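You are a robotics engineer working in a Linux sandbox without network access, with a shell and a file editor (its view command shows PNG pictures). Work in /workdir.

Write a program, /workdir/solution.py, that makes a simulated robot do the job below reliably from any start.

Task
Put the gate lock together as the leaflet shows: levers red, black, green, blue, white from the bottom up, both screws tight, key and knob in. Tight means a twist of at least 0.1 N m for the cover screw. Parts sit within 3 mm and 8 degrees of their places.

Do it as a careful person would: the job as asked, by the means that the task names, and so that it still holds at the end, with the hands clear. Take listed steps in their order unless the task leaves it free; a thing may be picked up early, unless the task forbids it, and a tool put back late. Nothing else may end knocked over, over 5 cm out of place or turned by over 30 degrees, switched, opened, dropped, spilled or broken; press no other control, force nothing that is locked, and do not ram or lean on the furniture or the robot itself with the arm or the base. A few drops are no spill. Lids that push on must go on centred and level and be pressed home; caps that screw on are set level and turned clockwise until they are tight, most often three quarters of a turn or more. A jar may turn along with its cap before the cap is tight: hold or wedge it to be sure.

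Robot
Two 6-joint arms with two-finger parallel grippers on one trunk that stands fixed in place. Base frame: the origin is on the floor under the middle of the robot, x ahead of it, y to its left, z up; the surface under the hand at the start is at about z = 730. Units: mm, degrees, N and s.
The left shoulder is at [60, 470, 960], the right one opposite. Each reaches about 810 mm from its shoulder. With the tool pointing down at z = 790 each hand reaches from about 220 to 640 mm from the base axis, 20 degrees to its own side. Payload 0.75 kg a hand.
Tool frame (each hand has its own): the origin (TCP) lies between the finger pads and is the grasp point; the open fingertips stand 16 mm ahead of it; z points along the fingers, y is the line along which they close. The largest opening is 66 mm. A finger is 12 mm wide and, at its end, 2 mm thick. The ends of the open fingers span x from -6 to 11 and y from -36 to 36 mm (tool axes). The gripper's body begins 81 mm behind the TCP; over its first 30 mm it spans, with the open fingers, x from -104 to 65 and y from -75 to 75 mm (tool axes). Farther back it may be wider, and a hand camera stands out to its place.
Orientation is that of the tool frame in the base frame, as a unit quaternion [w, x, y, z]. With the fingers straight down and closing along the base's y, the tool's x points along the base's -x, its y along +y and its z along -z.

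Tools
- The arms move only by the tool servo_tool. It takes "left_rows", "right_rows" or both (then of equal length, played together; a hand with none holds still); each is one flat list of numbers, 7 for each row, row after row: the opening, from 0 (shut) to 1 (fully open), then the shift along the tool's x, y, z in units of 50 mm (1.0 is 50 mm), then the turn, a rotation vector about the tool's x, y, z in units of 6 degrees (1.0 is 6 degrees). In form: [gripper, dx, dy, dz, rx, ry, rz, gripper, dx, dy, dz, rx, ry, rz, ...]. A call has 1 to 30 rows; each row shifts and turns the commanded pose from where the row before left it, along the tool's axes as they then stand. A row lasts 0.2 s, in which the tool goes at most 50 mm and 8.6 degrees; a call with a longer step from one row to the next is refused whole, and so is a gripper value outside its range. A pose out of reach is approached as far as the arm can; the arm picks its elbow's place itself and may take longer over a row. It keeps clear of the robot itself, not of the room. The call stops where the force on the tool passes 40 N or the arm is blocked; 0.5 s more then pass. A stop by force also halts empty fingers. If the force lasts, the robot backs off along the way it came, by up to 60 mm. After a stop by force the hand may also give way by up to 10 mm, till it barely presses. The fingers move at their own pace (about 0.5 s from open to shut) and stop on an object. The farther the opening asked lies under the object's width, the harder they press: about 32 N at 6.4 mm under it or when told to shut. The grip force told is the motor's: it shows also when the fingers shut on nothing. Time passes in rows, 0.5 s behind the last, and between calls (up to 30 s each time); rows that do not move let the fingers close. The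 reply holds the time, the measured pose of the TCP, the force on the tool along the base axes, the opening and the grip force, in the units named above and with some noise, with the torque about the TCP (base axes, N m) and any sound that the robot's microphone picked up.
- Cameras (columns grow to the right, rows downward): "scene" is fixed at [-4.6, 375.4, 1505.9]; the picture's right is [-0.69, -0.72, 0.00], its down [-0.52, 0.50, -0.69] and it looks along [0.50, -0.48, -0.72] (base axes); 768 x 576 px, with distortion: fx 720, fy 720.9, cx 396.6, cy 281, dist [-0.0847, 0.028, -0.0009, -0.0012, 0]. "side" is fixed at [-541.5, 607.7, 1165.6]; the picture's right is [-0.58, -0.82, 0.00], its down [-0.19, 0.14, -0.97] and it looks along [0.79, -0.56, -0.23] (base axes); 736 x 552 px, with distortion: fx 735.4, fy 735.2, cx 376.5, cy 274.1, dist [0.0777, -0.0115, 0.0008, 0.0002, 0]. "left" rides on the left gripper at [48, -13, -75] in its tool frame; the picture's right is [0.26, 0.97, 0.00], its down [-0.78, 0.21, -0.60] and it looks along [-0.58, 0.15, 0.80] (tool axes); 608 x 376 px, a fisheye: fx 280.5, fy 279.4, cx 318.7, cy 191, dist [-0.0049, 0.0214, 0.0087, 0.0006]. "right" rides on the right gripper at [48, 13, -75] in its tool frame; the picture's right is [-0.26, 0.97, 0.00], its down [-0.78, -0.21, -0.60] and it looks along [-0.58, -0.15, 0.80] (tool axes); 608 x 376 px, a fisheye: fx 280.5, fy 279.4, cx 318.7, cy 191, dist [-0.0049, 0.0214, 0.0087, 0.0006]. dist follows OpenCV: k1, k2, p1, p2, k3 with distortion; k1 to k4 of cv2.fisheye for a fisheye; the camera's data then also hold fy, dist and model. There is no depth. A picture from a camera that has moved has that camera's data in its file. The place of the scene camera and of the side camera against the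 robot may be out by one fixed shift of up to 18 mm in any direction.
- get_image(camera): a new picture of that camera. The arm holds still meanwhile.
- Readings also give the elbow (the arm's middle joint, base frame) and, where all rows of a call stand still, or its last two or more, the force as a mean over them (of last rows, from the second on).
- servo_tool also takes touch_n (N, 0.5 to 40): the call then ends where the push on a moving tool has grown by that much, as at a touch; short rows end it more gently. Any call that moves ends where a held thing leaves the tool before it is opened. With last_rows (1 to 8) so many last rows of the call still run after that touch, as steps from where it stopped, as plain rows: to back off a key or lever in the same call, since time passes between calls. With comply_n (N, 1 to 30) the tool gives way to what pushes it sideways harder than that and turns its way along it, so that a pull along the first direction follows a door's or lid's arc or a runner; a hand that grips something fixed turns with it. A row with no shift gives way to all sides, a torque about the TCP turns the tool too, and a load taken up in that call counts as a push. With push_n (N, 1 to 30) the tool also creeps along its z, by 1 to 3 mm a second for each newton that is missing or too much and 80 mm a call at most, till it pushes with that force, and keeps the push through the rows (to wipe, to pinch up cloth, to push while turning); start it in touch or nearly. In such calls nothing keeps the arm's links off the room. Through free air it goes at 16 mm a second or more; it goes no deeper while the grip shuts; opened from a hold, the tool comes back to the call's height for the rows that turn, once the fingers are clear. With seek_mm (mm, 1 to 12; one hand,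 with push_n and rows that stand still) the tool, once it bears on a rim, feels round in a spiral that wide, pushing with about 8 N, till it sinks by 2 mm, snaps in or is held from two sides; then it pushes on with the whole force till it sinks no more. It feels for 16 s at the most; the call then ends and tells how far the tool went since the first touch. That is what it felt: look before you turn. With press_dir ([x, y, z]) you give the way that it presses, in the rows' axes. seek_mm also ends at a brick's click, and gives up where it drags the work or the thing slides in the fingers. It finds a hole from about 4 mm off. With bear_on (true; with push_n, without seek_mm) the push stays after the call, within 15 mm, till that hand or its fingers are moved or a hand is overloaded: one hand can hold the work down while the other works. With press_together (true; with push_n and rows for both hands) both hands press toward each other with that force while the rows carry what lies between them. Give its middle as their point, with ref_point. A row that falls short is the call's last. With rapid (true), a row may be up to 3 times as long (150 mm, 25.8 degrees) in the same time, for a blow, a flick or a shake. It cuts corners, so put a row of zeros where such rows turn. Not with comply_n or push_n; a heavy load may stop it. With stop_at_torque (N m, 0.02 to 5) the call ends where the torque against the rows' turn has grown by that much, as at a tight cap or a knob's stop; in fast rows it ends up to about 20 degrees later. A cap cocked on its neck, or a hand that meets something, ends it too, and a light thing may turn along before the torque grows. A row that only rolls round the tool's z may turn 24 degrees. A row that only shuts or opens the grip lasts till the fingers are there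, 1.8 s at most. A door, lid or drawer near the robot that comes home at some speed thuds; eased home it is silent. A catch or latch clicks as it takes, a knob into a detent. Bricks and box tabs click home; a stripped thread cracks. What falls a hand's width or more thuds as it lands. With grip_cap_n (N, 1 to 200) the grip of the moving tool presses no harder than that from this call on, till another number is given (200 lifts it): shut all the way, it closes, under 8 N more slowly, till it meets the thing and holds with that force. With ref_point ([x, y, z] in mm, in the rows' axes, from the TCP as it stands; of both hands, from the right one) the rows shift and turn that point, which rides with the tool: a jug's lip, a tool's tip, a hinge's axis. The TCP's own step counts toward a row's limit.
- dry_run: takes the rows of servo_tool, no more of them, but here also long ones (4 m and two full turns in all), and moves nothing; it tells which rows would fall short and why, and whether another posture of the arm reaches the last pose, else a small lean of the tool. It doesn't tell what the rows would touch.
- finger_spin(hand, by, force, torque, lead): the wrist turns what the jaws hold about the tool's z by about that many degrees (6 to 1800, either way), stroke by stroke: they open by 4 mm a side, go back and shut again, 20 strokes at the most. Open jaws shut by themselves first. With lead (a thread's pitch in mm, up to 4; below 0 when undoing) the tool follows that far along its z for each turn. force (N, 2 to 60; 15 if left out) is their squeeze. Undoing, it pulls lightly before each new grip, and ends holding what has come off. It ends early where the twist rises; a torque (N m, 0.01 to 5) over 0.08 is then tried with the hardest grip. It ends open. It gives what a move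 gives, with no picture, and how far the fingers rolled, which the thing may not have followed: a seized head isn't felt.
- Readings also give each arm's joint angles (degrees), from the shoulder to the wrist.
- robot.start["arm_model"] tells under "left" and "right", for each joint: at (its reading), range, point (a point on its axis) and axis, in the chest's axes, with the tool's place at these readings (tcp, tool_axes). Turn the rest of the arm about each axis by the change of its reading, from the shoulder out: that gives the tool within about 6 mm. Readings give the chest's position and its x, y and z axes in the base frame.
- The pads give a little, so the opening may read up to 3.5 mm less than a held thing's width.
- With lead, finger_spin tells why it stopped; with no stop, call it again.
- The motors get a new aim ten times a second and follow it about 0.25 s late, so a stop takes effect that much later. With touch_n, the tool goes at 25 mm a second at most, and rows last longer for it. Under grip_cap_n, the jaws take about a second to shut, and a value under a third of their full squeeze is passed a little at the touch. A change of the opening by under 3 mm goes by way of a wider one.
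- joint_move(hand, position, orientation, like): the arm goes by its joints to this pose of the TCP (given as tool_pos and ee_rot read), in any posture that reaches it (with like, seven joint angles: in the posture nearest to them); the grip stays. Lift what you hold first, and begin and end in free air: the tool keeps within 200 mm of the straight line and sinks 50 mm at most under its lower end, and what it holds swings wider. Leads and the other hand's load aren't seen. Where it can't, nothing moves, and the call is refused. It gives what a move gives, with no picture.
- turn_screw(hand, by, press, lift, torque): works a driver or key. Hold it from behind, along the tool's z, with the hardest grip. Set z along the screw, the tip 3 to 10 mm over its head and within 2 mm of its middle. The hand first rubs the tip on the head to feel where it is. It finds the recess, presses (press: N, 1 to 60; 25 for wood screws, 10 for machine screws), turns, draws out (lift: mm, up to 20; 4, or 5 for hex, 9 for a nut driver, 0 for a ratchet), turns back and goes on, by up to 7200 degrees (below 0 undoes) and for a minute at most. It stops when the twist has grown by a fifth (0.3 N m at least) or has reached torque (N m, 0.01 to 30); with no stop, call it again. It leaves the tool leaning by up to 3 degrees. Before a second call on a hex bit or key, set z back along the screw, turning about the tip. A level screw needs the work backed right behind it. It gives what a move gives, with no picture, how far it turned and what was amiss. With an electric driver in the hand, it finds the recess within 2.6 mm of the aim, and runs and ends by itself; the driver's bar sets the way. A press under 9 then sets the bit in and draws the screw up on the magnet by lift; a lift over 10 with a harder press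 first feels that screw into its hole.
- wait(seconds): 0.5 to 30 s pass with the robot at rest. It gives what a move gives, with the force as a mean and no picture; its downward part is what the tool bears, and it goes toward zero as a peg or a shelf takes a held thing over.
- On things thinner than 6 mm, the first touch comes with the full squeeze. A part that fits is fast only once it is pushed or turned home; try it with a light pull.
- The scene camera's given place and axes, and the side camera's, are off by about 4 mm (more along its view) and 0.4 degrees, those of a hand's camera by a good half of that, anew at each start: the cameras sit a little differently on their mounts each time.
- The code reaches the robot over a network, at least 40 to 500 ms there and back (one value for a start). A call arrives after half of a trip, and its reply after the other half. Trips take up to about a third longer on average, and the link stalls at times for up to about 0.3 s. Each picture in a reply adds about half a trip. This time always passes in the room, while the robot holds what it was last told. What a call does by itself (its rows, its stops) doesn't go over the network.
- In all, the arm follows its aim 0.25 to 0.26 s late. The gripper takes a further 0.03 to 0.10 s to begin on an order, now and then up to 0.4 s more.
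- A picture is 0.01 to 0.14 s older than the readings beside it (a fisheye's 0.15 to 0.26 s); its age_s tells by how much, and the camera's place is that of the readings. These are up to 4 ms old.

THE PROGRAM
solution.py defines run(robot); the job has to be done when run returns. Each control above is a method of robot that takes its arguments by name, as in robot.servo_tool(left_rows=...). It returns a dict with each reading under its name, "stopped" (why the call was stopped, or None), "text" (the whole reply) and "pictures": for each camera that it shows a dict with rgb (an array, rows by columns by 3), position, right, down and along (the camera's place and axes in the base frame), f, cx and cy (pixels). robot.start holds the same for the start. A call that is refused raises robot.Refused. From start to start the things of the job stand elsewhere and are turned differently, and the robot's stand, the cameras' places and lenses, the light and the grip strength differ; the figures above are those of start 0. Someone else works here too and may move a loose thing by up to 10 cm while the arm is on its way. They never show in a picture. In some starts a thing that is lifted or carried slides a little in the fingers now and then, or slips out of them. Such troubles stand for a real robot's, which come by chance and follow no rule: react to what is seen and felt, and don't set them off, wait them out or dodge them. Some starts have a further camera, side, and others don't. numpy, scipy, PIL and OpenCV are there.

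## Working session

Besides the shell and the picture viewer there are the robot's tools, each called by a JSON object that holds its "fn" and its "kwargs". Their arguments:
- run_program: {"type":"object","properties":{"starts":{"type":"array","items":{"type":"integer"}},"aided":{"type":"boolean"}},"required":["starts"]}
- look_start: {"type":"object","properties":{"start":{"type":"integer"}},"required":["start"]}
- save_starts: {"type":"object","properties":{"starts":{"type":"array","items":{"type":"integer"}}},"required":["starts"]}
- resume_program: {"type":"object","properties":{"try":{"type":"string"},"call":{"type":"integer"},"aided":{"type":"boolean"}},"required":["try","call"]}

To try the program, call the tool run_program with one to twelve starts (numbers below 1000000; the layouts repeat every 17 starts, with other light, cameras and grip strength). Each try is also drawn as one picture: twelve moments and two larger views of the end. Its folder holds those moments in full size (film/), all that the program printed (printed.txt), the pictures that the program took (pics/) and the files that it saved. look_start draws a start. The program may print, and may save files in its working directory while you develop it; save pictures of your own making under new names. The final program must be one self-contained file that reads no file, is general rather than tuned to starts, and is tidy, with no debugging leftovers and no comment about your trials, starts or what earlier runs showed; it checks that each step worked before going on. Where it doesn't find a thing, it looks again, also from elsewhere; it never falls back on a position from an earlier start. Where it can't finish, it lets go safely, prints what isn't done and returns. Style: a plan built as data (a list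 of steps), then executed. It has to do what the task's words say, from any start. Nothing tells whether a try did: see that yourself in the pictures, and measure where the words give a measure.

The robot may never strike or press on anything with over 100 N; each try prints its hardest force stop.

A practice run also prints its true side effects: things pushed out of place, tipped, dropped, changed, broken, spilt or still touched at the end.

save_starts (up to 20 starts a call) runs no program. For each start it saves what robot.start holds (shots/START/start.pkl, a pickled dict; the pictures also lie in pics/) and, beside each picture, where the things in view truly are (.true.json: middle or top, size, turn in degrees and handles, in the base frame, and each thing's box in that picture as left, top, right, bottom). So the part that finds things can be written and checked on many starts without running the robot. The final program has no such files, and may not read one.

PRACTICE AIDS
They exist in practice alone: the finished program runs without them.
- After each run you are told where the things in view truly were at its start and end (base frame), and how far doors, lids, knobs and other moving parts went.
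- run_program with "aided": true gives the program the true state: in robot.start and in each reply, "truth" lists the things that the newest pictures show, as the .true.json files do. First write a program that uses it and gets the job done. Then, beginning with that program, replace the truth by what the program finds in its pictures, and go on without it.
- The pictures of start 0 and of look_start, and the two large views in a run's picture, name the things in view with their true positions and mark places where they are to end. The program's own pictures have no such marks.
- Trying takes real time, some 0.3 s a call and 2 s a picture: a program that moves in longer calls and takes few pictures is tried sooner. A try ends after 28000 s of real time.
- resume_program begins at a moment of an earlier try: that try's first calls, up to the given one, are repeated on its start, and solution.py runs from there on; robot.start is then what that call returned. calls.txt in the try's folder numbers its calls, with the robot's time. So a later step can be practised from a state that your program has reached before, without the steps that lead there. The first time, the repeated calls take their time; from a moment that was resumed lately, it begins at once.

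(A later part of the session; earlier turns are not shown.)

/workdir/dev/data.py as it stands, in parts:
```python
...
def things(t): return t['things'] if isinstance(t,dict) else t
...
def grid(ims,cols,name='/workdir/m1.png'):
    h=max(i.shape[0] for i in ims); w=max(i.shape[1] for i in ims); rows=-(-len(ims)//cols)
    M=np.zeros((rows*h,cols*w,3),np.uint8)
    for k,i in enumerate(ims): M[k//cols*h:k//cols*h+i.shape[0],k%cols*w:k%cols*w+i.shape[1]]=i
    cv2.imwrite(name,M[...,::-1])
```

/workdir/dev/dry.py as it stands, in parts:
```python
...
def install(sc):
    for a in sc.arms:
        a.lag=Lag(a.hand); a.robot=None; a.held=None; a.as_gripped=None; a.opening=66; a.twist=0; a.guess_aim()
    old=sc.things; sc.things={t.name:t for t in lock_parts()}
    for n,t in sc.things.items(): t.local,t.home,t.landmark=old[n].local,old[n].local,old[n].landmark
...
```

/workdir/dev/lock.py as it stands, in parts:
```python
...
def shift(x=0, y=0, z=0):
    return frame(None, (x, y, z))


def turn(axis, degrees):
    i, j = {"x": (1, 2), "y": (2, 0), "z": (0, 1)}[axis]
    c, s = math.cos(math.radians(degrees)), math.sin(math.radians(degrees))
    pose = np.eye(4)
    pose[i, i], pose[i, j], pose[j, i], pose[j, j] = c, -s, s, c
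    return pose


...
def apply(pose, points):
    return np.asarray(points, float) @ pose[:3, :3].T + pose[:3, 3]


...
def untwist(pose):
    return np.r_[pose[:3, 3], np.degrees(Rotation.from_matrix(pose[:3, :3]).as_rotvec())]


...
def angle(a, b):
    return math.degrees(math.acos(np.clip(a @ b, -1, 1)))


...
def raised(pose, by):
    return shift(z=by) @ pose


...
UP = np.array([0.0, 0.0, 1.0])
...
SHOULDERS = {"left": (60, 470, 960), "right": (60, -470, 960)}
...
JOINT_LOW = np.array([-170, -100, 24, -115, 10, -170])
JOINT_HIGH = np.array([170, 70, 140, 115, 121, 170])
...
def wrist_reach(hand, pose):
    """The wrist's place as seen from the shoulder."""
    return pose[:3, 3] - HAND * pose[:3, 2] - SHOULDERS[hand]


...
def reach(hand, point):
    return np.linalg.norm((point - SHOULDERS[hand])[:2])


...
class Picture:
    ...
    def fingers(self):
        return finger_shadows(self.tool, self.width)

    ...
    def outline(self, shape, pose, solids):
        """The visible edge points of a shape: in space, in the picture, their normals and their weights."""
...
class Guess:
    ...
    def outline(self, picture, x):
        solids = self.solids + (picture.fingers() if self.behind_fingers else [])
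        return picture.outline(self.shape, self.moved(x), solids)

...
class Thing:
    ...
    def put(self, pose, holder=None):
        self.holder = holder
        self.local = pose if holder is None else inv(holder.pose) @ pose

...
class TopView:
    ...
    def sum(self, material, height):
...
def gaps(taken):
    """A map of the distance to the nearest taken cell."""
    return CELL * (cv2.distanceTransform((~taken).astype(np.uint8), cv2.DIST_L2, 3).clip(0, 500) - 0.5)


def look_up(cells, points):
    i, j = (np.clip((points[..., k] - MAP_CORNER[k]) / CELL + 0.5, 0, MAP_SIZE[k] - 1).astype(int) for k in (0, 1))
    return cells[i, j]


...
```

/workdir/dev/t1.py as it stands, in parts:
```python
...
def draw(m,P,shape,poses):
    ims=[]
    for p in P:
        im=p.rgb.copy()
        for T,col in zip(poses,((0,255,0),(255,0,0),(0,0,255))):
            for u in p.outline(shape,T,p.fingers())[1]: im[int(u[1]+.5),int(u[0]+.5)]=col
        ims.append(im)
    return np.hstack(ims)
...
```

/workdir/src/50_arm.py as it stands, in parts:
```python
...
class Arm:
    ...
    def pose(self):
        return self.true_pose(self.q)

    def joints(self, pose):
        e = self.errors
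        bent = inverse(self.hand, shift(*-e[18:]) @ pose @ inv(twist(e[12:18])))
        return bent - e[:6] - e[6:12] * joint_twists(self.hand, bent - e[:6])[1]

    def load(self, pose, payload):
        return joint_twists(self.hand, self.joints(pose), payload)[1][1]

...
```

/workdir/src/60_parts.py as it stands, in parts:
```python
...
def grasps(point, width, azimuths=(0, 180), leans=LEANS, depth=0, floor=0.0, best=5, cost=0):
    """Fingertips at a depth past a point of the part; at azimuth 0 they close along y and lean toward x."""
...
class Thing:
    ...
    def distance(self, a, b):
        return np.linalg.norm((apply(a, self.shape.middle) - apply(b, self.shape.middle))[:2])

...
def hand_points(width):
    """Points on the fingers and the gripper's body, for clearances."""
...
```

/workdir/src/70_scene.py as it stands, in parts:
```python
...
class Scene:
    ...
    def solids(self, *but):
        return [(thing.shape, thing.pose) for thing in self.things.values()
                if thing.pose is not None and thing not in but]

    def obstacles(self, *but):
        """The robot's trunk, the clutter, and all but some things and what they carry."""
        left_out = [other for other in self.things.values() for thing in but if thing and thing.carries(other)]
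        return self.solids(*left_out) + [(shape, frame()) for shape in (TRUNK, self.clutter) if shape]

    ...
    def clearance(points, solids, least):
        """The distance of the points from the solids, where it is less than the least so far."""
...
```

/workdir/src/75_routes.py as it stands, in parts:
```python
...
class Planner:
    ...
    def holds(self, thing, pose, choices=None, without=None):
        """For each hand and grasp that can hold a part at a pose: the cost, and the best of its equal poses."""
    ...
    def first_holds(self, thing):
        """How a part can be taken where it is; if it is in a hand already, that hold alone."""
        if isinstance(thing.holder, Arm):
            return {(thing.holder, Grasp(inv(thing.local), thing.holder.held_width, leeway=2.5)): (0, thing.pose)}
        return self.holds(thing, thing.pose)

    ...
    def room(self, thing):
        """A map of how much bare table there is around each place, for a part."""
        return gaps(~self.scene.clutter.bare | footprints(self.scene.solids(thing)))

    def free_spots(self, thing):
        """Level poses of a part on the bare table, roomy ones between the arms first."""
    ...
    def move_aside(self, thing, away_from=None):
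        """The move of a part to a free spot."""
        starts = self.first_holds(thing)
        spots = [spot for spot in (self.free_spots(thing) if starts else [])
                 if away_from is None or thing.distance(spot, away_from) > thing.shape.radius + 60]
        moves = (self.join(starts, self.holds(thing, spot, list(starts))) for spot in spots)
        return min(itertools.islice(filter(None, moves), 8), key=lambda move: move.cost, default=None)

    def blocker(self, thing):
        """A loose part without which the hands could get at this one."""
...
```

```bash
cd /workdir/dev; cat > t2.py <<'E'
from dry import *
ims=[]
for s in (11,13,15,6):
    SC,P,G=pickle.load(open(f'sc{s}.pkl','rb')); install(SC); r=SC.things['ring']; pl=Planner(SC)
    print(s,'ring',r.pose[:3,3],[(h,round(reach(h,r.pose[:3,3]))) for h in SHOULDERS])
    for n,t in SC.things.items():
        if t is not r and t.pose is not None:
            d=SC.clearance(r.pose[None,:3,3],[(t.shape,t.pose)],100)
            if d<100: print('   ',n,round(d),untwist(t.pose)[[0,1,5]])
    print('   clutter',[look_up(c,r.pose[None,:3,3]) for c in SC.clutter.gaps.values()])
    for a in SC.arms:
        for lean in (21,28,35,42,49,56):
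            g=grasps((0,0,4),18.4,(0,),leans=(lean,),floor=1.5)[0]; out=[]
            for tu in range(0,360,15):
                tool=r.pose@turn('z',tu)@g.pose
                q=a.joints(tool); m=min((q-JOINT_LOW).min(),(JOINT_HIGH-q).min())
                if m>-3 and np.linalg.norm(wrist_reach(a.hand,tool))<616:
                    pts=apply(raised(tool,1.5),hand_points(23.4))
                    out.append((round(m),round(SC.clearance(pts,SC.solids(r),10)),round(SC.clutter.distance(pts).min())))
            if out: print('   ',a.hand,lean,out)
    best=max(P,key=lambda p:p.outline(r.shape,r.pose,p.fingers()+SC.solids(r))[3].sum()); ims.append(draw(best,[(r.shape,r.pose)],1.5))
grid(ims,2)
E
python3 t2.py
```

```text
11 ring [ 453.38 -273.33  730.08] [('left', 841), ('right', 440)]
    case 85 [ 410.17 -104.98  -87.65]
    cover -1 [ 469.88 -357.98  -91.41]
    bolt 73 [ 371.91 -350.97  -87.68]
    key block 61 [ 520.11 -127.61   90.51]
   clutter [array([97.95], dtype=float32), array([999.], dtype=float32)]
    right 21 [(8, -13, 84), (2, -13, 89), (1, -13, 87), (5, -13, 72), (11, -11, 72), (19, -10, 68), (27, -8, 62), (32, -10, 56), (30, -12, 56), (27, -13, 46), (25, -13, 42), (18, -13, 42), (8, -13, 49), (-3, -12, 53), (5, -9, 47), (15, -9, 42), (24, -8, 43), (26, -6, 47), (29, -9, 59), (31, -9, 58), (31, -9, 61), (23, -10, 67), (15, -13, 75)]
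    right 28 [(5, -14, 88), (0, -13, 77), (9, -11, 65), (19, -10, 65), (28, -9, 60), (31, -11, 48), (28, -12, 46), (24, -13, 46), (21, -14, 40), (17, -14, 37), (7, -14, 44), (4, -9, 42), (14, -9, 39), (20, -8, 39), (23, -6, 47), (26, -9, 57), (29, -9, 60), (32, -9, 65), (24, -11, 72), (14, -13, 82)]
    right 35 [(9, -14, 88), (13, -12, 57), (22, -10, 57), (31, -10, 57), (29, -11, 39), (25, -12, 35), (21, -13, 35), (17, -14, 35), (14, -14, 34), (7, -14, 35), (4, -8, 35), (12, -8, 33), (15, -8, 35), (19, -5, 49), (23, -8, 57), (27, -8, 61), (31, -8, 69), (27, -11, 77), (17, -13, 86)]
    right 42 [(-3, -14, 88), (7, -12, 60), (23, -10, 49), (30, -10, 49), (26, -11, 34), (22, -12, 26), (17, -13, 26), (13, -14, 26), (8, -14, 31), (4, -14, 24), (-3, -13, 24), (2, -7, 24), (6, -7, 30), (10, -7, 34), (15, -5, 49), (20, -7, 55), (24, -7, 63), (28, -8, 73), (27, -11, 82), (20, -13, 86)]
    right 49 [(-2, -12, 64), (20, -11, 39), (27, -10, 39), (23, -11, 33), (19, -12, 12), (13, -13, 12), (7, -14, 12), (1, -14, 26), (-2, -6, 26), (4, -6, 32), (10, -4, 49), (16, -6, 57), (21, -6, 68), (25, -8, 76), (27, -11, 84), (16, -13, 87)]
    right 56 [(13, -11, 39), (21, -10, 29), (20, -11, 29), (15, -13, 8), (9, -13, 9), (2, -14, 9), (-2, -16, 29), (5, -4, 47), (12, -6, 60), (17, -5, 70), (22, -9, 79), (20, -11, 85), (11, -13, 87)]
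13 ring [635.52 -64.74 730.09] [('left', 786), ('right', 704)]
    knob 72 [ 575.9  -139.35   75.04]
    key block 32 [575.85 -89.28  88.91]
    key 46 [577.03 -39.25 -91.13]
   clutter [array([17.34], dtype=float32), array([157.77], dtype=float32)]
    right 35 [(-1, -10, -1), (2, -13, -1), (1, -20, 1)]
    right 42 [(3, -18, -1), (6, -14, -1), (5, -20, 1), (2, -20, 1)]
    right 49 [(-1, -5, -1), (5, -15, -1), (-2, -16, -1), (2, -21, 2), (4, -21, 2)]
    right 56 [(-1, -8, -1), (6, -12, -1), (0, -18, 1), (4, -18, 2)]
15 ring [709.19 164.07 730.56] [('left', 718), ('right', 907)]
    second screw 75 [665.88 232.16   0.01]
   clutter [array([17.85], dtype=float32), array([196.08], dtype=float32)]
    left 42 [(-2, 10, 7), (2, 10, 10), (1, 10, 14)]
    left 49 [(-1, 10, 17), (1, 10, 9), (4, 10, 11), (4, 10, 14)]
    left 56 [(0, 10, 17), (2, 9, 9), (-3, 8, 11), (3, 10, 15)]
6 ring [677.86 115.02 730.34] [('left', 713), ('right', 851)]
   clutter [array([45.16], dtype=float32), array([143.98], dtype=float32)]
    left 35 [(-2, 10, 10)]
    left 42 [(1, 10, 8), (3, 10, 8), (1, 10, 8)]
    left 49 [(-2, 10, 9), (-2, 10, 19), (4, 10, 9), (0, 10, 5), (4, 10, 7)]
    left 56 [(-1, 10, -1), (-1, 10, 18), (4, 10, 8), (4, 10, 1)]
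```

View /workdir/m1.png

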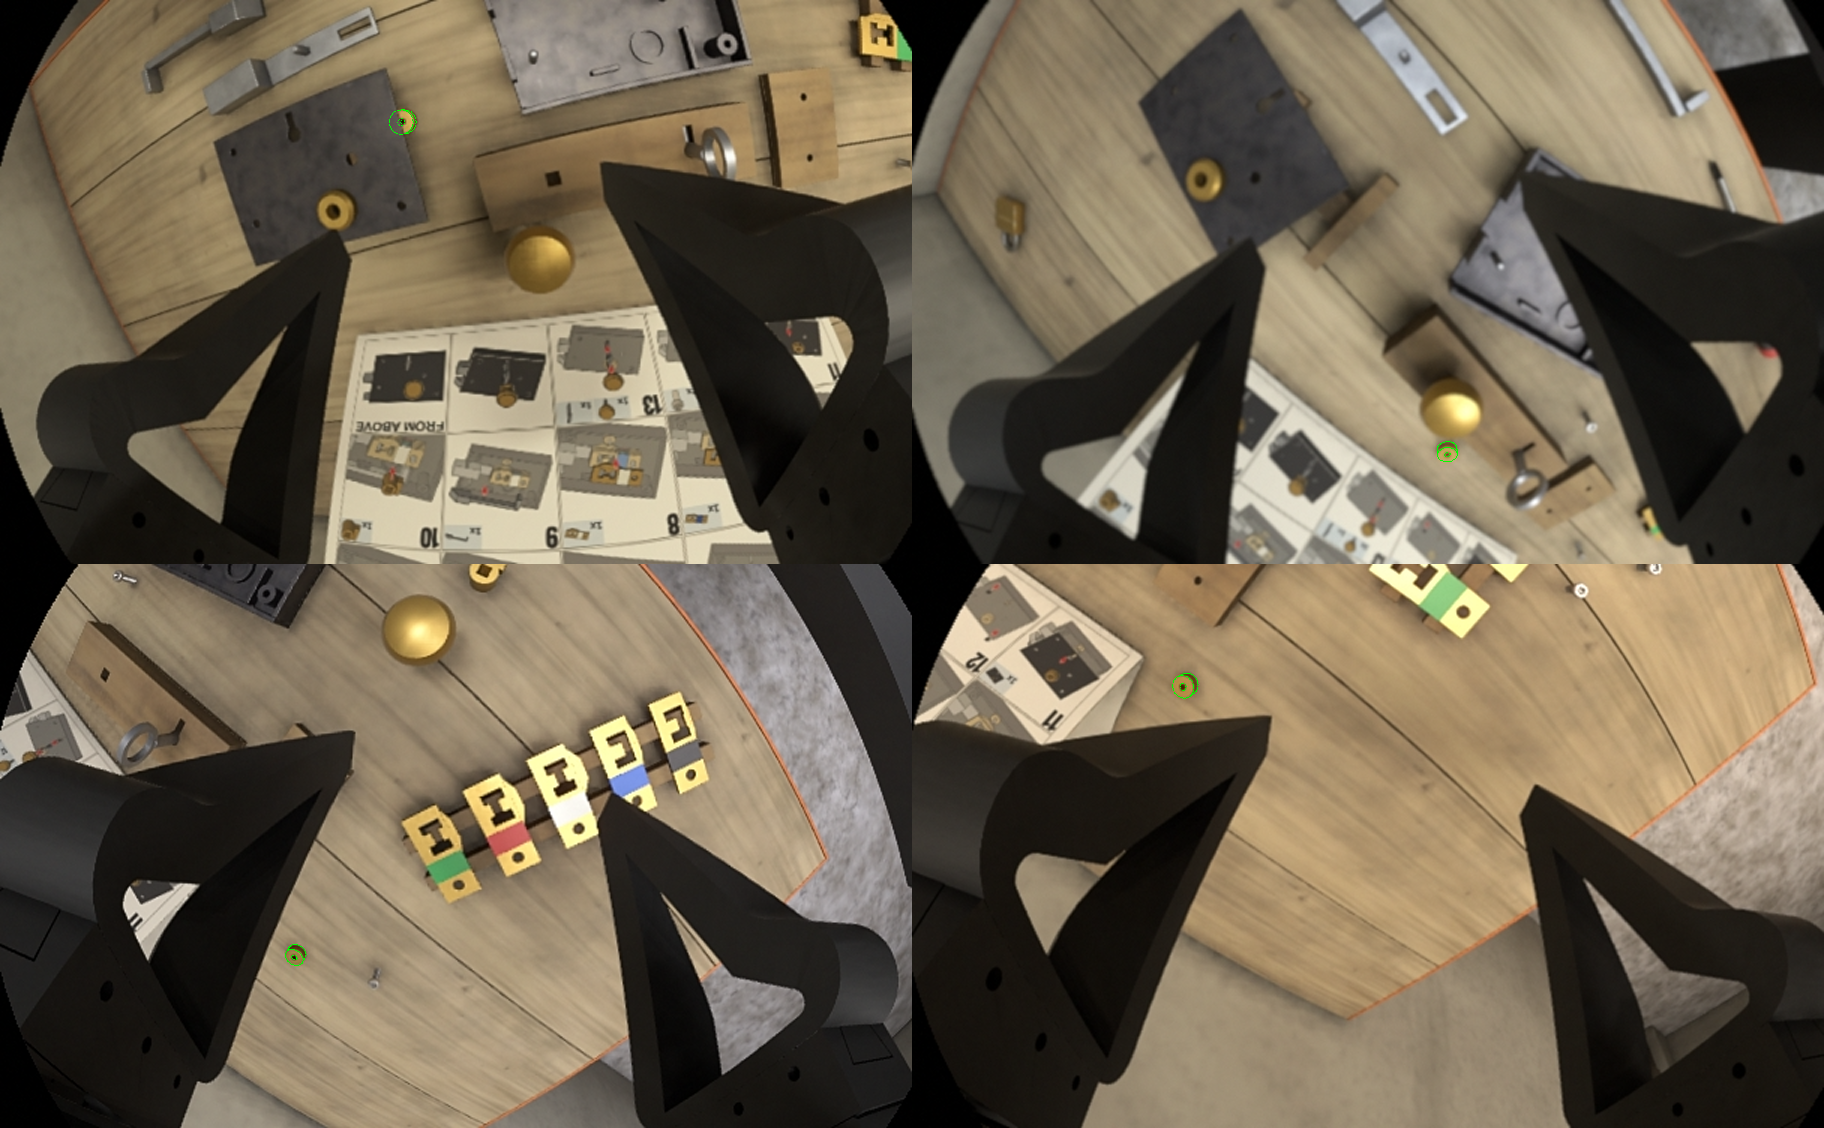

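```bash
cd /workdir/dev; cat > t3.py <<'E'
from dry import *
SC,P,G=pickle.load(open('sc11.pkl','rb')); install(SC); r=SC.things['ring']; pl=Planner(SC)
b=pl.blocker(r); print(b and b.name); c=SC.things['cover']; sp=pl.free_spots(c); print(len(sp),[untwist(s)[[0,1,5]] for s in sp[:5]], len(pl.first_holds(c)))
for t in ('bolt',):
    SC.things[t].put(SC.things['case'].pose@shift(30,-2,4),SC.things['case'])
sp=pl.free_spots(c); print(len(sp),[untwist(s)[[0,1,5]] for s in sp[:25]], pl.move_aside(c,r.pose))
cv2.imwrite('/workdir/m1.png',cv2.resize(np.clip(pl.room(c)*3,0,255).astype(np.uint8)[::-1,::-1],None,fx=2,fy=2))
SC,P,G=pickle.load(open('sc13.pkl','rb')); install(SC); r=SC.things['ring']; pl=Planner(SC)
blk=SC.things['key block']; key=SC.things['key']; key.put(key.pose,blk); kn=SC.things['knob']; kn.put(kn.pose,blk); p0=blk.pose
print(untwist(SC.things['case'].pose))
for knob in (1,0):
  if not knob: kn.put(None)
  for dx,dy in ((0,0),(-20,0),(-30,0),(-45,0),(-32,32),(-32,-32),(0,-45),(0,45)):
    blk.put(shift(dx,dy)@p0); h=pl.holds(r,r.pose)
    print(knob,dx,dy,[(round(angle(g.pose[:3,2],-UP)),round(c,1)) for (a,g),(c,_) in h.items()], round(SC.clearance(apply(blk.pose,blk.shape.points),SC.obstacles(blk),20)))
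print([x['name'] for x in json.load(open(glob.glob('/workdir/shots/13/*/*scene*.true.json')[0]))['things']] if glob.glob('/workdir/shots/13/*/*scene*.true.json') else '')
E
sed -i '1a import json' t3.py; python3 t3.py; grep -h MOVED ../runs/0[4-6]*/dbg.txt | awk '{print $2,$3}' | sort | uniq -c | sort -rn | head -20
```

```text
cover
90 [array([570., 175., -90.]), array([570., 200., -90.]), array([520., 300., -45.]), array([520., 300., 135.]), array([545., 300.,   0.])] 14
90 [array([570., 175., -90.]), array([570., 200., -90.]), array([520., 300., -45.]), array([520., 300., 135.]), array([545., 300.,   0.]), array([545., 300.,  90.]), array([545., 300., 135.]), array([545., 300., 180.]), array([545., 300., -90.]), array([545., 300., -45.]), array([570., 275.,   0.]), array([570., 275., 180.]), array([520., 275.,   0.]), array([520., 275., 180.]), array([570., 300.,   0.]), array([570., 300.,  90.]), array([570., 300., 135.]), array([570., 300., 180.]), array([570., 300., -90.]), array([570., 300., -45.]), array([545., 275.,   0.]), array([545., 275., 180.]), array([545., 300.,  45.]), array([ 545.,  300., -135.]), array([520., 300.,   0.])] None
[ 445.97 -135.84  730.      0.      0.    -70.57]
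1 0 0 [] 12
1 -20 0 [] -1
1 -30 0 [] -4
1 -45 0 [(42, np.float64(8.3))] -4
1 -32 32 [] -2
1 -32 -32 [(42, np.float64(5.3))] -4
1 0 -45 [] 12
1 0 45 [] -1
0 0 0 [] 12
0 -20 0 [(42, np.float64(5.3))] -1
0 -30 0 [(42, np.float64(5.3))] -4
0 -45 0 [(42, np.float64(5.3))] -4
0 -32 32 [(42, np.float64(5.3))] -2
0 -32 -32 [(42, np.float64(5.3))] -4
0 0 -45 [] 12
0 0 45 [] -1
['lock case', 'dead bolt', 'brass ward ring', 'red-marked lock lever', 'black-marked lock lever', 'green-marked lock lever', 'blue-marked lock lever', 'white-marked lock lever', 'bevelled latch', 'brass follower', 'lock cover plate', 'gate key', 'brass door knob', 'cover screw', 'cover screw', 'cross screwdriver']
    213 cross screwdriver
     17 lock case
     13 brass follower
     12 white-marked lock
     11 dead bolt
     11 blue-marked lock
     10 brass ward
     10 bevelled latch
      9 red-marked lock
      9 green-marked lock
      9 black-marked lock
      3 lock cover
      2 lever rest
      2 brass door
```

View /workdir/m1.png

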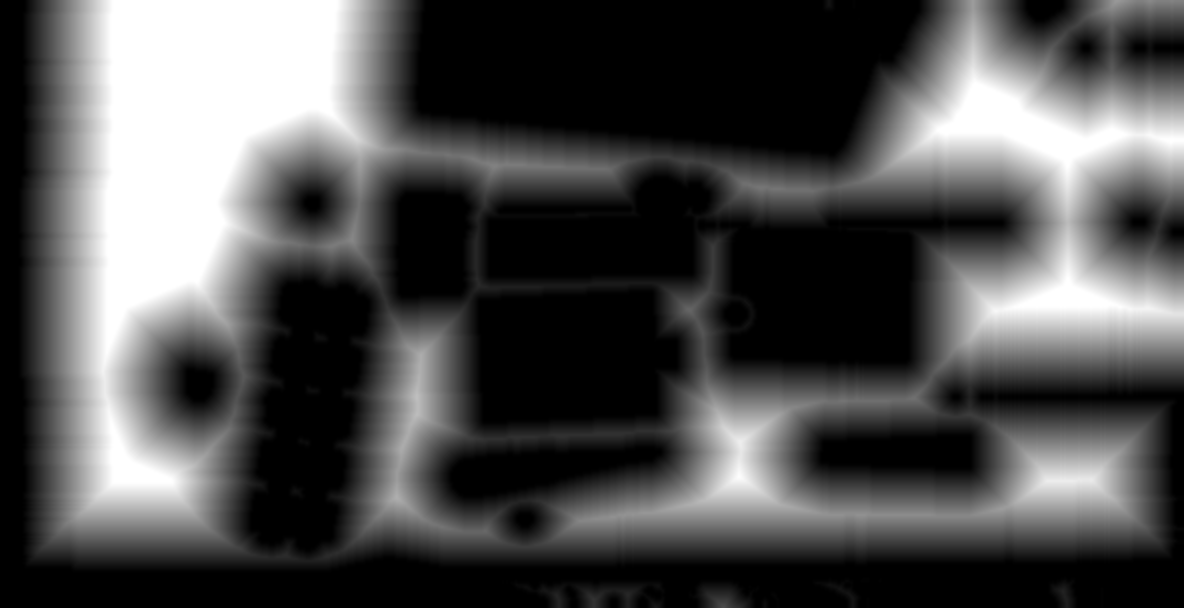

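```bash
cd /workdir; ls src dev; wc -l src/*; cat build.py
```

```text
dev:
__pycache__
b1.py
b2.py
b3.py
b4.py
b5.py
bl_043_start18.pkl
bl_043_start21.pkl
bl_043_start31.pkl
bundle.py
c1.py
c2.py
c3.py
c4.py
cal.pkl
cam.py
caseD.pkl
caseT.pkl
cf1.py
ck.py
colours.pkl
d1.py
d1.txt
d2.py
d2.txt
data.py
dry.py
e1.py
e2.py
e3.py
e4.py
e5.py
ed.py
ex.py
f1.py
f2.py
f3.py
f4.py
ff1.py
ff2.py
ff3.py
ff4.py
ff5.py
ff6.py
ff7.py
g1.py
g2.py
g3.py
g4.py
g5.py
h1.py
harness.py
k1.py
k2.py
k3.py
k4.py
kin.py
l1.py
l2.py
l3.py
l4.py
lg.sh
lock.py
m1.py
mf.py
mfa.txt
models0.py
mont.py
n1.py
n10.py
n2.py
n3.py
n4.py
n5.py
n6.py
n7.py
n8.py
n9.py
o1
o2
openmask.pkl
p1.py
p2.py
p3.py
pf.py
r13.py
rackT.pkl
rect.py
s1.py
sc0.pkl
sc1.pkl
sc1.py
sc10.pkl
sc11.pkl
sc12.pkl
sc13.pkl
sc14.pkl
sc15.pkl
sc16.pkl
sc2.pkl
sc2.py
sc3.pkl
sc3.py
sc4.pkl
sc5.pkl
sc6.pkl
sc7.pkl
sc8.pkl
sc9.pkl
screws.pkl
sd1.py
sd2.py
shape.py
showidx.py
showlog.py
sim.py
sim2.py
src_bak1
src_bak2
src_bak3
src_bak4
src_bak5
src_bak6
st.py
t1.py
t2.py
t3.py
t4.py
t5.py
t6.py
t7.py
t8.py
t9.py
tn1.py
util.py
v2.py
vf.py
w1.py
w2.py
w3.py
w4.py
x0.py
x1.py
x10.py
x11.py
x12.py
x13.py
x14.py
x15.py
x16.py
x17.py
x2.py
x3.py
x4.py
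x5.py
x6.py
x7.py
x8.py
x9.py
z1.py
z2.py
z3.py
z4.py

src:
10_geometry.py
20_shapes.py
25_models.py
30_vision.py
50_arm.py
55_calibration.py
60_parts.py
65_finding.py
70_scene.py
75_routes.py
80_skills.py
90_plan.py
   160 src/10_geometry.py
   138 src/20_shapes.py
   109 src/25_models.py
   211 src/30_vision.py
   254 src/50_arm.py
    72 src/55_calibration.py
   144 src/60_parts.py
   271 src/65_finding.py
   217 src/70_scene.py
   233 src/75_routes.py
   327 src/80_skills.py
   403 src/90_plan.py
  2539 total
import sys,glob
src=''.join(open(f).read() for f in sorted(glob.glob('/workdir/src/*.py')))
open('/workdir/dev/lock.py','w').write(src)
if sys.argv[1:]==['final']: open('/workdir/solution.py','w').write(src)
elif sys.argv[1:]:
    extra=open('/workdir/dev/harness.py').read()+open(sys.argv[1]).read()+'\n'+'\n'.join(sys.argv[2:])+'\n'
    open('/workdir/solution.py','w').write(src+'\n\n'+extra)
```

```bash
cd /workdir; cat src/90_plan*
```

```text
# ---------------------------------------------------------------- the steps

@dataclass
class Survey:
    """Look over the table, calibrate the cameras and the arms, and find the things."""

    def __str__(self):
        return "find the parts"

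    def run(self, hands):
        pictures = [arm.first_picture for arm in hands.scene.arms]
        for arm in hands.scene.arms:
            pictures += hands.overview(arm)
            own = [picture for picture in pictures if picture.arm is arm]
            seat_camera(arm, own)
            for picture in own:
                picture.update()
            arm.table_colour = table_colour(own)
        hands.scene.find_all(pictures)


@dataclass
class Insert:
    """Set a part into its seat, given in the axes of the case or the cover."""
    part: str
    base: str
    seat: np.ndarray
    entry: float                # how far above the seat it first meets what guides it
    drop: float = 0.0           # how far above the seat it is let go
    loose: float = 2.2          # how far it may stop short of that
    square: float = 0.0         # how far above the seat it meets a square hole
    slant: float = 0.0          # how far along x it keeps off for each mm of height, to pass another part

    def __str__(self):
        return f"put the {self.part} in"

    def run(self, hands):
        base, thing = hands.locate(self.base), hands.scene.things[self.part]
        before = base.pose
        move = hands.fetch(self.part, raised(before @ self.seat, self.drop))
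        arm, seat = move.arm, inv(before) @ raised(move.goal, -self.drop)

        def hand_at(height):
            """The hand's pose when the part is so far above its seat."""
            return base.pose @ raised(seat, height) @ inv(thing.local)

        glide = Glide(arm, hand_at(self.entry), thing.local, UP + self.slant * base.pose[:3, 0])
        self.arrive(hands, glide, base, hand_at)
        for _ in range(4):
            self.line_up(hands, glide, base, functools.partial(hand_at, self.entry - 2))
            if self.push_home(hands, arm, hand_at(self.drop)):
                break
            hands.lift(arm, arm.offset_to(hand_at(self.entry + 19))[2])
        else:
            raise Setback(f"the {self.part} won't go in")
        self.adjust(hands, glide, base, functools.partial(hand_at, self.drop))
        hands.let_go(arm, base.pose @ seat, base)
        self.confirm(hands, arm, base, thing, seat)
        base.fitted.append(thing)

    def aim(self, hands, arm, base):
        hands.expect(base, hands.look_at_held(arm))

    def arrive(self, hands, glide, base, hand_at):
        hands.travel(glide.arm, glide.above(hand_at(self.entry), 26))
        self.aim(hands, glide.arm, base)

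    def line_up(self, hands, glide, base, goal):
        """Glide down to where the part just enters."""
        hands.approach(glide, goal(), [15])
        self.aim(hands, glide.arm, base)
        hands.approach(glide, goal(), (10, 5))
        if np.linalg.norm(glide.offset(glide.above(goal(), 5))[:2]) > 1:
            hands.approach(glide, goal(), (15, 10, 5))
        hands.check(glide.arm.line(goal(), free=False))

    def push_home(self, hands, arm, goal):
        left = hands.feel_in(arm, goal, self.loose)
        for degrees in (9, -9, 18, -18, 27, -27) if self.square else ():
            if abs(left - self.square) > 3:
                break
            turned = swung(goal, (goal @ arm.held.local)[:3, 3], degrees)
            hands.check(arm.line(raised(arm.pose, 3), raised(turned, left + 3), free=False))
            left = hands.lower(arm, turned)
            if left < self.loose:
                hands.check(arm.line(raised(goal, left), free=False))
        return left < self.loose

    def adjust(self, hands, glide, base, goal):
        """Nothing is left to do where the seat guides the part."""

    def in_place(self, off):
        return np.linalg.norm(off[:3]) < 3 and np.linalg.norm(off[3:]) < 8

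    def confirm(self, hands, arm, base, thing, seat):
        """Look at the part from where the hand is and, unless it is seen to sit right, from elsewhere."""
        seen = False
        for picture in itertools.chain([arm.look()], hands.views_of(thing.pose[:3, 3])):
            if hands.scene.see(base, picture) and hands.scene.see_seated(thing, picture, seat):
                seen, off = True, untwist(inv(seat) @ thing.local)
                off[5] *= len(thing.turns) == 1
                if self.in_place(off):
                    return
        if seen:
            raise Setback(f"the {self.part} isn't in its place")


@dataclass
class Lay(Insert):
    """Set in a part that nothing guides along x. If it comes to lie off, it is slid along by its nose."""
    nose: tuple = ()
    exact: float = 0.0          # how far off it may be let go

    def run(self, hands):
        base, thing = hands.locate(self.base), hands.scene.things[self.part]
        off = untwist(inv(self.seat) @ thing.local) if thing.holder is base else None
        if off is None or not self.in_place(off * (0, 1, 1, 1, 1, 1)):
            return super().run(hands)
        choices = itertools.product(hands.scene.arms, grasps(self.nose, thing.grasps[0].width))
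        holds = hands.planner.holds(thing, thing.pose, choices)
        move = hands.planner.join(holds, holds)
        if move is None:
            raise Setback(f"the hands can't get at the {self.part}")
        hands.take_hold(thing, move)
        hands.drag(move.arm, -off[0] * base.pose[:3, 0])
        hands.let_go(move.arm, base.pose @ self.seat, base)
        self.confirm(hands, move.arm, base, thing, self.seat)
        base.fitted.append(thing)

    def adjust(self, hands, glide, base, goal):
        for _ in range(5):
            self.aim(hands, glide.arm, base)
            if abs(glide.offset(goal()) @ base.pose[:3, 0]) < self.exact:
                return
            for height in (11, 7, 3.5, 0):
                hands.check(glide.arm.line(glide.above(goal(), height), free=False))

    def in_place(self, off):
        return super().in_place(off) and abs(off[0]) < 2 * self.exact


@dataclass
class Close(Insert):
    """Set the cover on. It hides the case, which is therefore measured from beside it."""

    def aim(self, hands, arm, base):
        hands.scene.see(base, hands.look_at_held(arm), (0.7, 0.7, 0.3, 0.15, 0.15, 0.2), 200)

    def arrive(self, hands, glide, base, hand_at):
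        hands.travel(glide.arm, hands.planner.peek(glide.arm, hand_at(self.entry + 30), base))
        hands.expect(base, hands.look_at_held(glide.arm))
        hands.travel(glide.arm, glide.above(hand_at(self.entry), 24))

    def confirm(self, hands, arm, case, cover, seat):
        """From now on the cover is what is seen of the lock."""
        hands.expect(cover, arm.look(), (1, 1, 1.5, 1.5, 1.5, 1))
        if np.abs(untwist(inv(seat) @ cover.local)[2:5]).max() > 2.2:
            raise Setback("the cover doesn't lie flat")
        cover.put(cover.pose)
        case.holder, case.local, case.landmark = cover, inv(seat), None
        cover.rests, cover.wobble, cover.loose = (seat,), 0, False
        cover.landmark = Landmark(level(cover.pose, TABLE + seat[2, 3]))


@dataclass
class DrawNear:
    """Slide the case a little toward a shoulder, so that a hand can stand upright over each screw."""
    holes: tuple
    limit: float = 100

    def __str__(self):
        return "draw the case nearer"

    def run(self, hands):
        case, cover, _ = map(hands.locate, ("case", "cover", "screwdriver"))
        carrier = min(SHOULDERS, key=lambda hand: reach(hand, cover.pose[:3, 3]))

        hand = hands.planner.driver_arm().hand

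        def cost(step):
            holes = apply(case.pose, [(x, y, 0) for x, y in self.holes]) + step
            return (max(560, *(reach(hand, hole) for hole in holes))
                    + max(550, reach(carrier, apply(case.pose, (-18, 32, 0)) + step)))

        step = hands.planner.slide(case, cost, self.limit)
        if cost(np.zeros(3)) - cost(step) < 8:
            return
        pull = unit(step) @ case.pose[:3, :3]
        moves = [Move(arm, grasp, case.pose, None, cost - 0.5 * unit(grasp.pose[:2, 3]) @ pull[:2] * 60, True)
                 for (arm, grasp), (cost, _) in hands.planner.holds(case, case.pose).items()]
        if moves:
            move = min(moves, key=lambda move: move.cost)
            hands.take_hold(case, move)
            hands.drag(move.arm, step)
            hands.let_go(move.arm, level(case.pose, TABLE))
            hands.expect(case, move.arm.look(), (4, 4, 0.6, 0.3, 0.3, 6))
            case.landmark = Landmark(level(case.pose, TABLE))


@dataclass
class RunDown:
    """Turn a screw down to its seat with the fingertips."""
    part: str
    hole: tuple
    THREAD, STROKE, OPEN = 2160, 315, 21

    def __str__(self):
        return f"run the {self.part} down"

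    def run(self, hands):
        cover, screw = hands.locate("cover"), hands.scene.things[self.part]
        arm, axes = hands.planner.stance(hands.scene.arms, apply(cover.pose, (*self.hole, 0)), 20)

        def pinch():
            """The fingertips just above the cover, with the screw on the wrist's axis."""
            height = max(5.5 - screw.turned / 360, 2.4)
            return shift(*apply(cover.pose, (*self.hole, height))) @ axes @ turn("z", -self.STROKE / 2) @ shift(z=-16)

        arm.opening = self.OPEN
        hands.travel(arm, raised(pinch(), 25))
        for _ in range(10):
            hands.expect(cover, arm.look())
            hands.approach(Glide(arm, pinch()), pinch(), (14, 9, 4.5))
            hands.lower(arm, pinch(), 1)
            arm.grip(0)
            if grips(arm, 11):
                before = arm.q[5]
                arm.roll(self.STROKE)
                screw.turned += arm.q[5] - before
            arm.grip(self.OPEN)
            hands.check(arm.line(raised(arm.pose, 18)))
            screw.local = shift(*self.hole, -10.4 - min(screw.turned, self.THREAD) / 360)
            if screw.turned > self.THREAD:
                break
            hands.check(arm.roll(arm.joints(pinch())[5] - arm.q[5]))
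        hands.lift(arm, 25)
        if screw.turned < 0.6 * self.THREAD:
            raise Setback(f"the fingers miss the {self.part}")


@dataclass
class Tighten:
    """Tighten a screw with the screwdriver. The other hand's camera guides the tip into the recess."""
    part: str
    PRESS, TIGHT, LAST = 8, 0.3, 130      # the push, the twist, and how far the wrist rolls before the small steps

    def __str__(self):
        return f"tighten the {self.part}"

    def run(self, hands):
        cover, screw = hands.locate("cover"), hands.scene.things[self.part]
        for _ in range(4):
            arm = hands.raise_driver().holder
            self.aim(hands, arm, cover, screw)
            tight = self.stroke(hands, arm)
            hands.lift(arm, 25)
            if tight:
                return
        raise Setback(f"the {self.part} doesn't come tight")

    def aim(self, hands, arm, cover, screw):
        """Bring the tip into the recess, with the wrist so rolled that the two cameras look at right angles."""
        driver, watcher, head = arm.held, hands.other(arm), apply(screw.pose, SCREW_HEAD)
        view, back = hands.planner.side_view(watcher, screw)
        sight, axes = unit((view[:3, 3] - head) * (1, 1, 0)), hands.planner.stance([arm], head, 170)[1]
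        axes = next(rolled for rolled in (axes @ turn("z", roll) for roll in range(-160, 30, 10))
                    if abs(apply(rolled, unit(arm.mount[:3, 3] * (1, 1, 0))) @ sight) < 0.4)

        def over_head():
            return shift(*apply(screw.pose, SCREW_HEAD)) @ axes @ shift(*-apply(driver.local, DRIVER_TIP))

        glide = Glide(arm, over_head(), driver.local @ shift(*DRIVER_TIP))
        hands.travel(arm, glide.above(over_head(), 20))
        picture = hands.look_at_held(arm)
        hands.expect(cover, picture)
        watcher.opening = OPENING
        hands.check(watcher.follow(hands.planner.route(watcher, back)))
        try:
            hands.check(watcher.line(view, rest=1))
            goal, bias = over_head(), np.zeros(3)
            for tolerance in np.linspace(1, 2.2, 8):
                miss = hands.scene.see_tip(driver, screw, picture, watcher.look())
                dbg('  miss', miss, -glide.offset(over_head()), bias)
                if miss is not None:
                    goal = shift(*-miss - glide.offset(over_head())) @ over_head()
                    if np.linalg.norm(miss[:2]) < tolerance and miss[2] < 9:
                        start, end = (arm.joints(glide.above(goal, height)) for height in (miss[2], -1.5))
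                        return hands.check(arm.send([arm.aim + end - start]))
                hands.approach(glide, shift(*bias) @ goal, (17, 12, 8, 4))
                picture = arm.look()
                bias += 0.6 * glide.offset(goal) * (1, 1, 0)
            raise Setback(f"the tip doesn't come over the {self.part}")
        finally:
            watcher.line(back)

    def stroke(self, hands, arm):
        """Press and roll the wrist. Where the twist rises, go on in small steps. Returns whether it stays high."""
        hands.check(arm.play([np.zeros(6)] * 4, push_n=self.PRESS))
        tight, tip = False, apply(arm.held.local, DRIVER_TIP)
        recess = apply(arm.pose, tip)
        while not tight and arm.q[5] < self.LAST - 10:
            if not arm.roll(self.LAST - arm.q[5], 12, push_n=self.PRESS, stop_at_torque=0.15):
                break
            for _ in range(7):
                hands.check(arm.roll(5, 2.5, 2, push_n=self.PRESS))
                dbg('  more', arm.q[5], arm.twist, arm.force)
                if tight := arm.twist > self.TIGHT:
                    break
        hands.check(arm.roll(-2))
        self.straighten(hands, arm, recess, tip[1])
        return tight

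    def straighten(self, hands, arm, recess, aside):
        """The hand sags at a stop and the handle turns in the fingers; the hand goes back over the tip."""
        for _ in range(3):
            step = apply(inv(arm.pose), recess)[:2] - (0, aside)
            dbg('  straighten', step)
            if np.linalg.norm(step) < 3:
                break
            hands.check(arm.play([np.r_[step, 0, 0, 0, 0] / 150] * 3, push_n=self.PRESS))
        arm.guess_aim()


@dataclass
class PutBack:
    """Lay the screwdriver where it was."""

    def __str__(self):
        return "put the screwdriver back"

    def run(self, hands):
        home = hands.driver_home
        for _ in range(3):
            driver = hands.locate("screwdriver")
            if driver.holder is None and (home is None or driver.distance(driver.pose, home) < 30
                                          and angle(driver.pose[:3, 0], home[:3, 0]) < 18):
                return
            hands.lay_driver(hands.raise_driver())
        raise Setback("the screwdriver doesn't come to lie where it was")


@dataclass
class Withdraw:
    """Put down what is still held, and take the hands away."""

    def __str__(self):
        return "take the hands clear"

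    def run(self, hands):
        if hands.scene.things["screwdriver"].holder:
            PutBack().run(hands)
        for arm in hands.scene.arms:
            move = arm.held and hands.planner.move_aside(arm.held)
            if move:
                hands.put_down(arm.held, move)
        for arm in hands.scene.arms:
            hands.park(arm)


# ---------------------------------------------------------------- the plan

SCREW_HOLES = {"first screw": (-68, 43), "second screw": (66, -43)}

PLAN = [
    Survey(),
    Lay("bolt", "case", shift(30.1, -2, 4), 33, nose=(69, 0, 14), exact=0.7),
    Insert("ring", "case", shift(2, -36, 4), 23, drop=10, loose=8),
    *(Insert(colour + " lever", "case", shift(-40, -2, 8 + 4 * k) @ turn("z", 1), 29 - 4 * k, drop=1.5)
      for k, colour in enumerate(LEVERS)),
    Lay("latch", "case", shift(28.3, 44.8, 4), 25, drop=9, nose=(65, 0, 5), exact=0.65),
    Insert("follower", "case", shift(-18, 32, 4), 4.5, slant=0.2),
    DrawNear(tuple(SCREW_HOLES.values())),
    Close("cover", "case", shift(0, 0, 29.4), 8, loose=3.8),
    *(Insert(name, "cover", shift(*hole, -10.4), 13, drop=2.5) for name, hole in SCREW_HOLES.items()),
    *(RunDown(name, hole) for name, hole in SCREW_HOLES.items()),
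    *(Tighten(name) for name in SCREW_HOLES),
    PutBack(),
    Insert("key", "cover", shift(2, -36, -16), 19),
    Insert("knob", "cover", shift(-18, 32, -18), 31, loose=6, square=18),
]
ATTEMPTS = 8


def carry_out(step, hands):
    for _ in range(ATTEMPTS):
        try:
            step.run(hands)
            return True
        except (Setback, hands.robot.Refused) as setback:
            print(f"{step}: {setback}")
            hands.recover()
    return False


def run(robot):
    hands = Hands(robot)
    for number, step in enumerate(PLAN):
        if not carry_out(step, hands):
            print("Not done:", "; ".join(map(str, PLAN[number:])))
            break
    carry_out(Withdraw(), hands)
```

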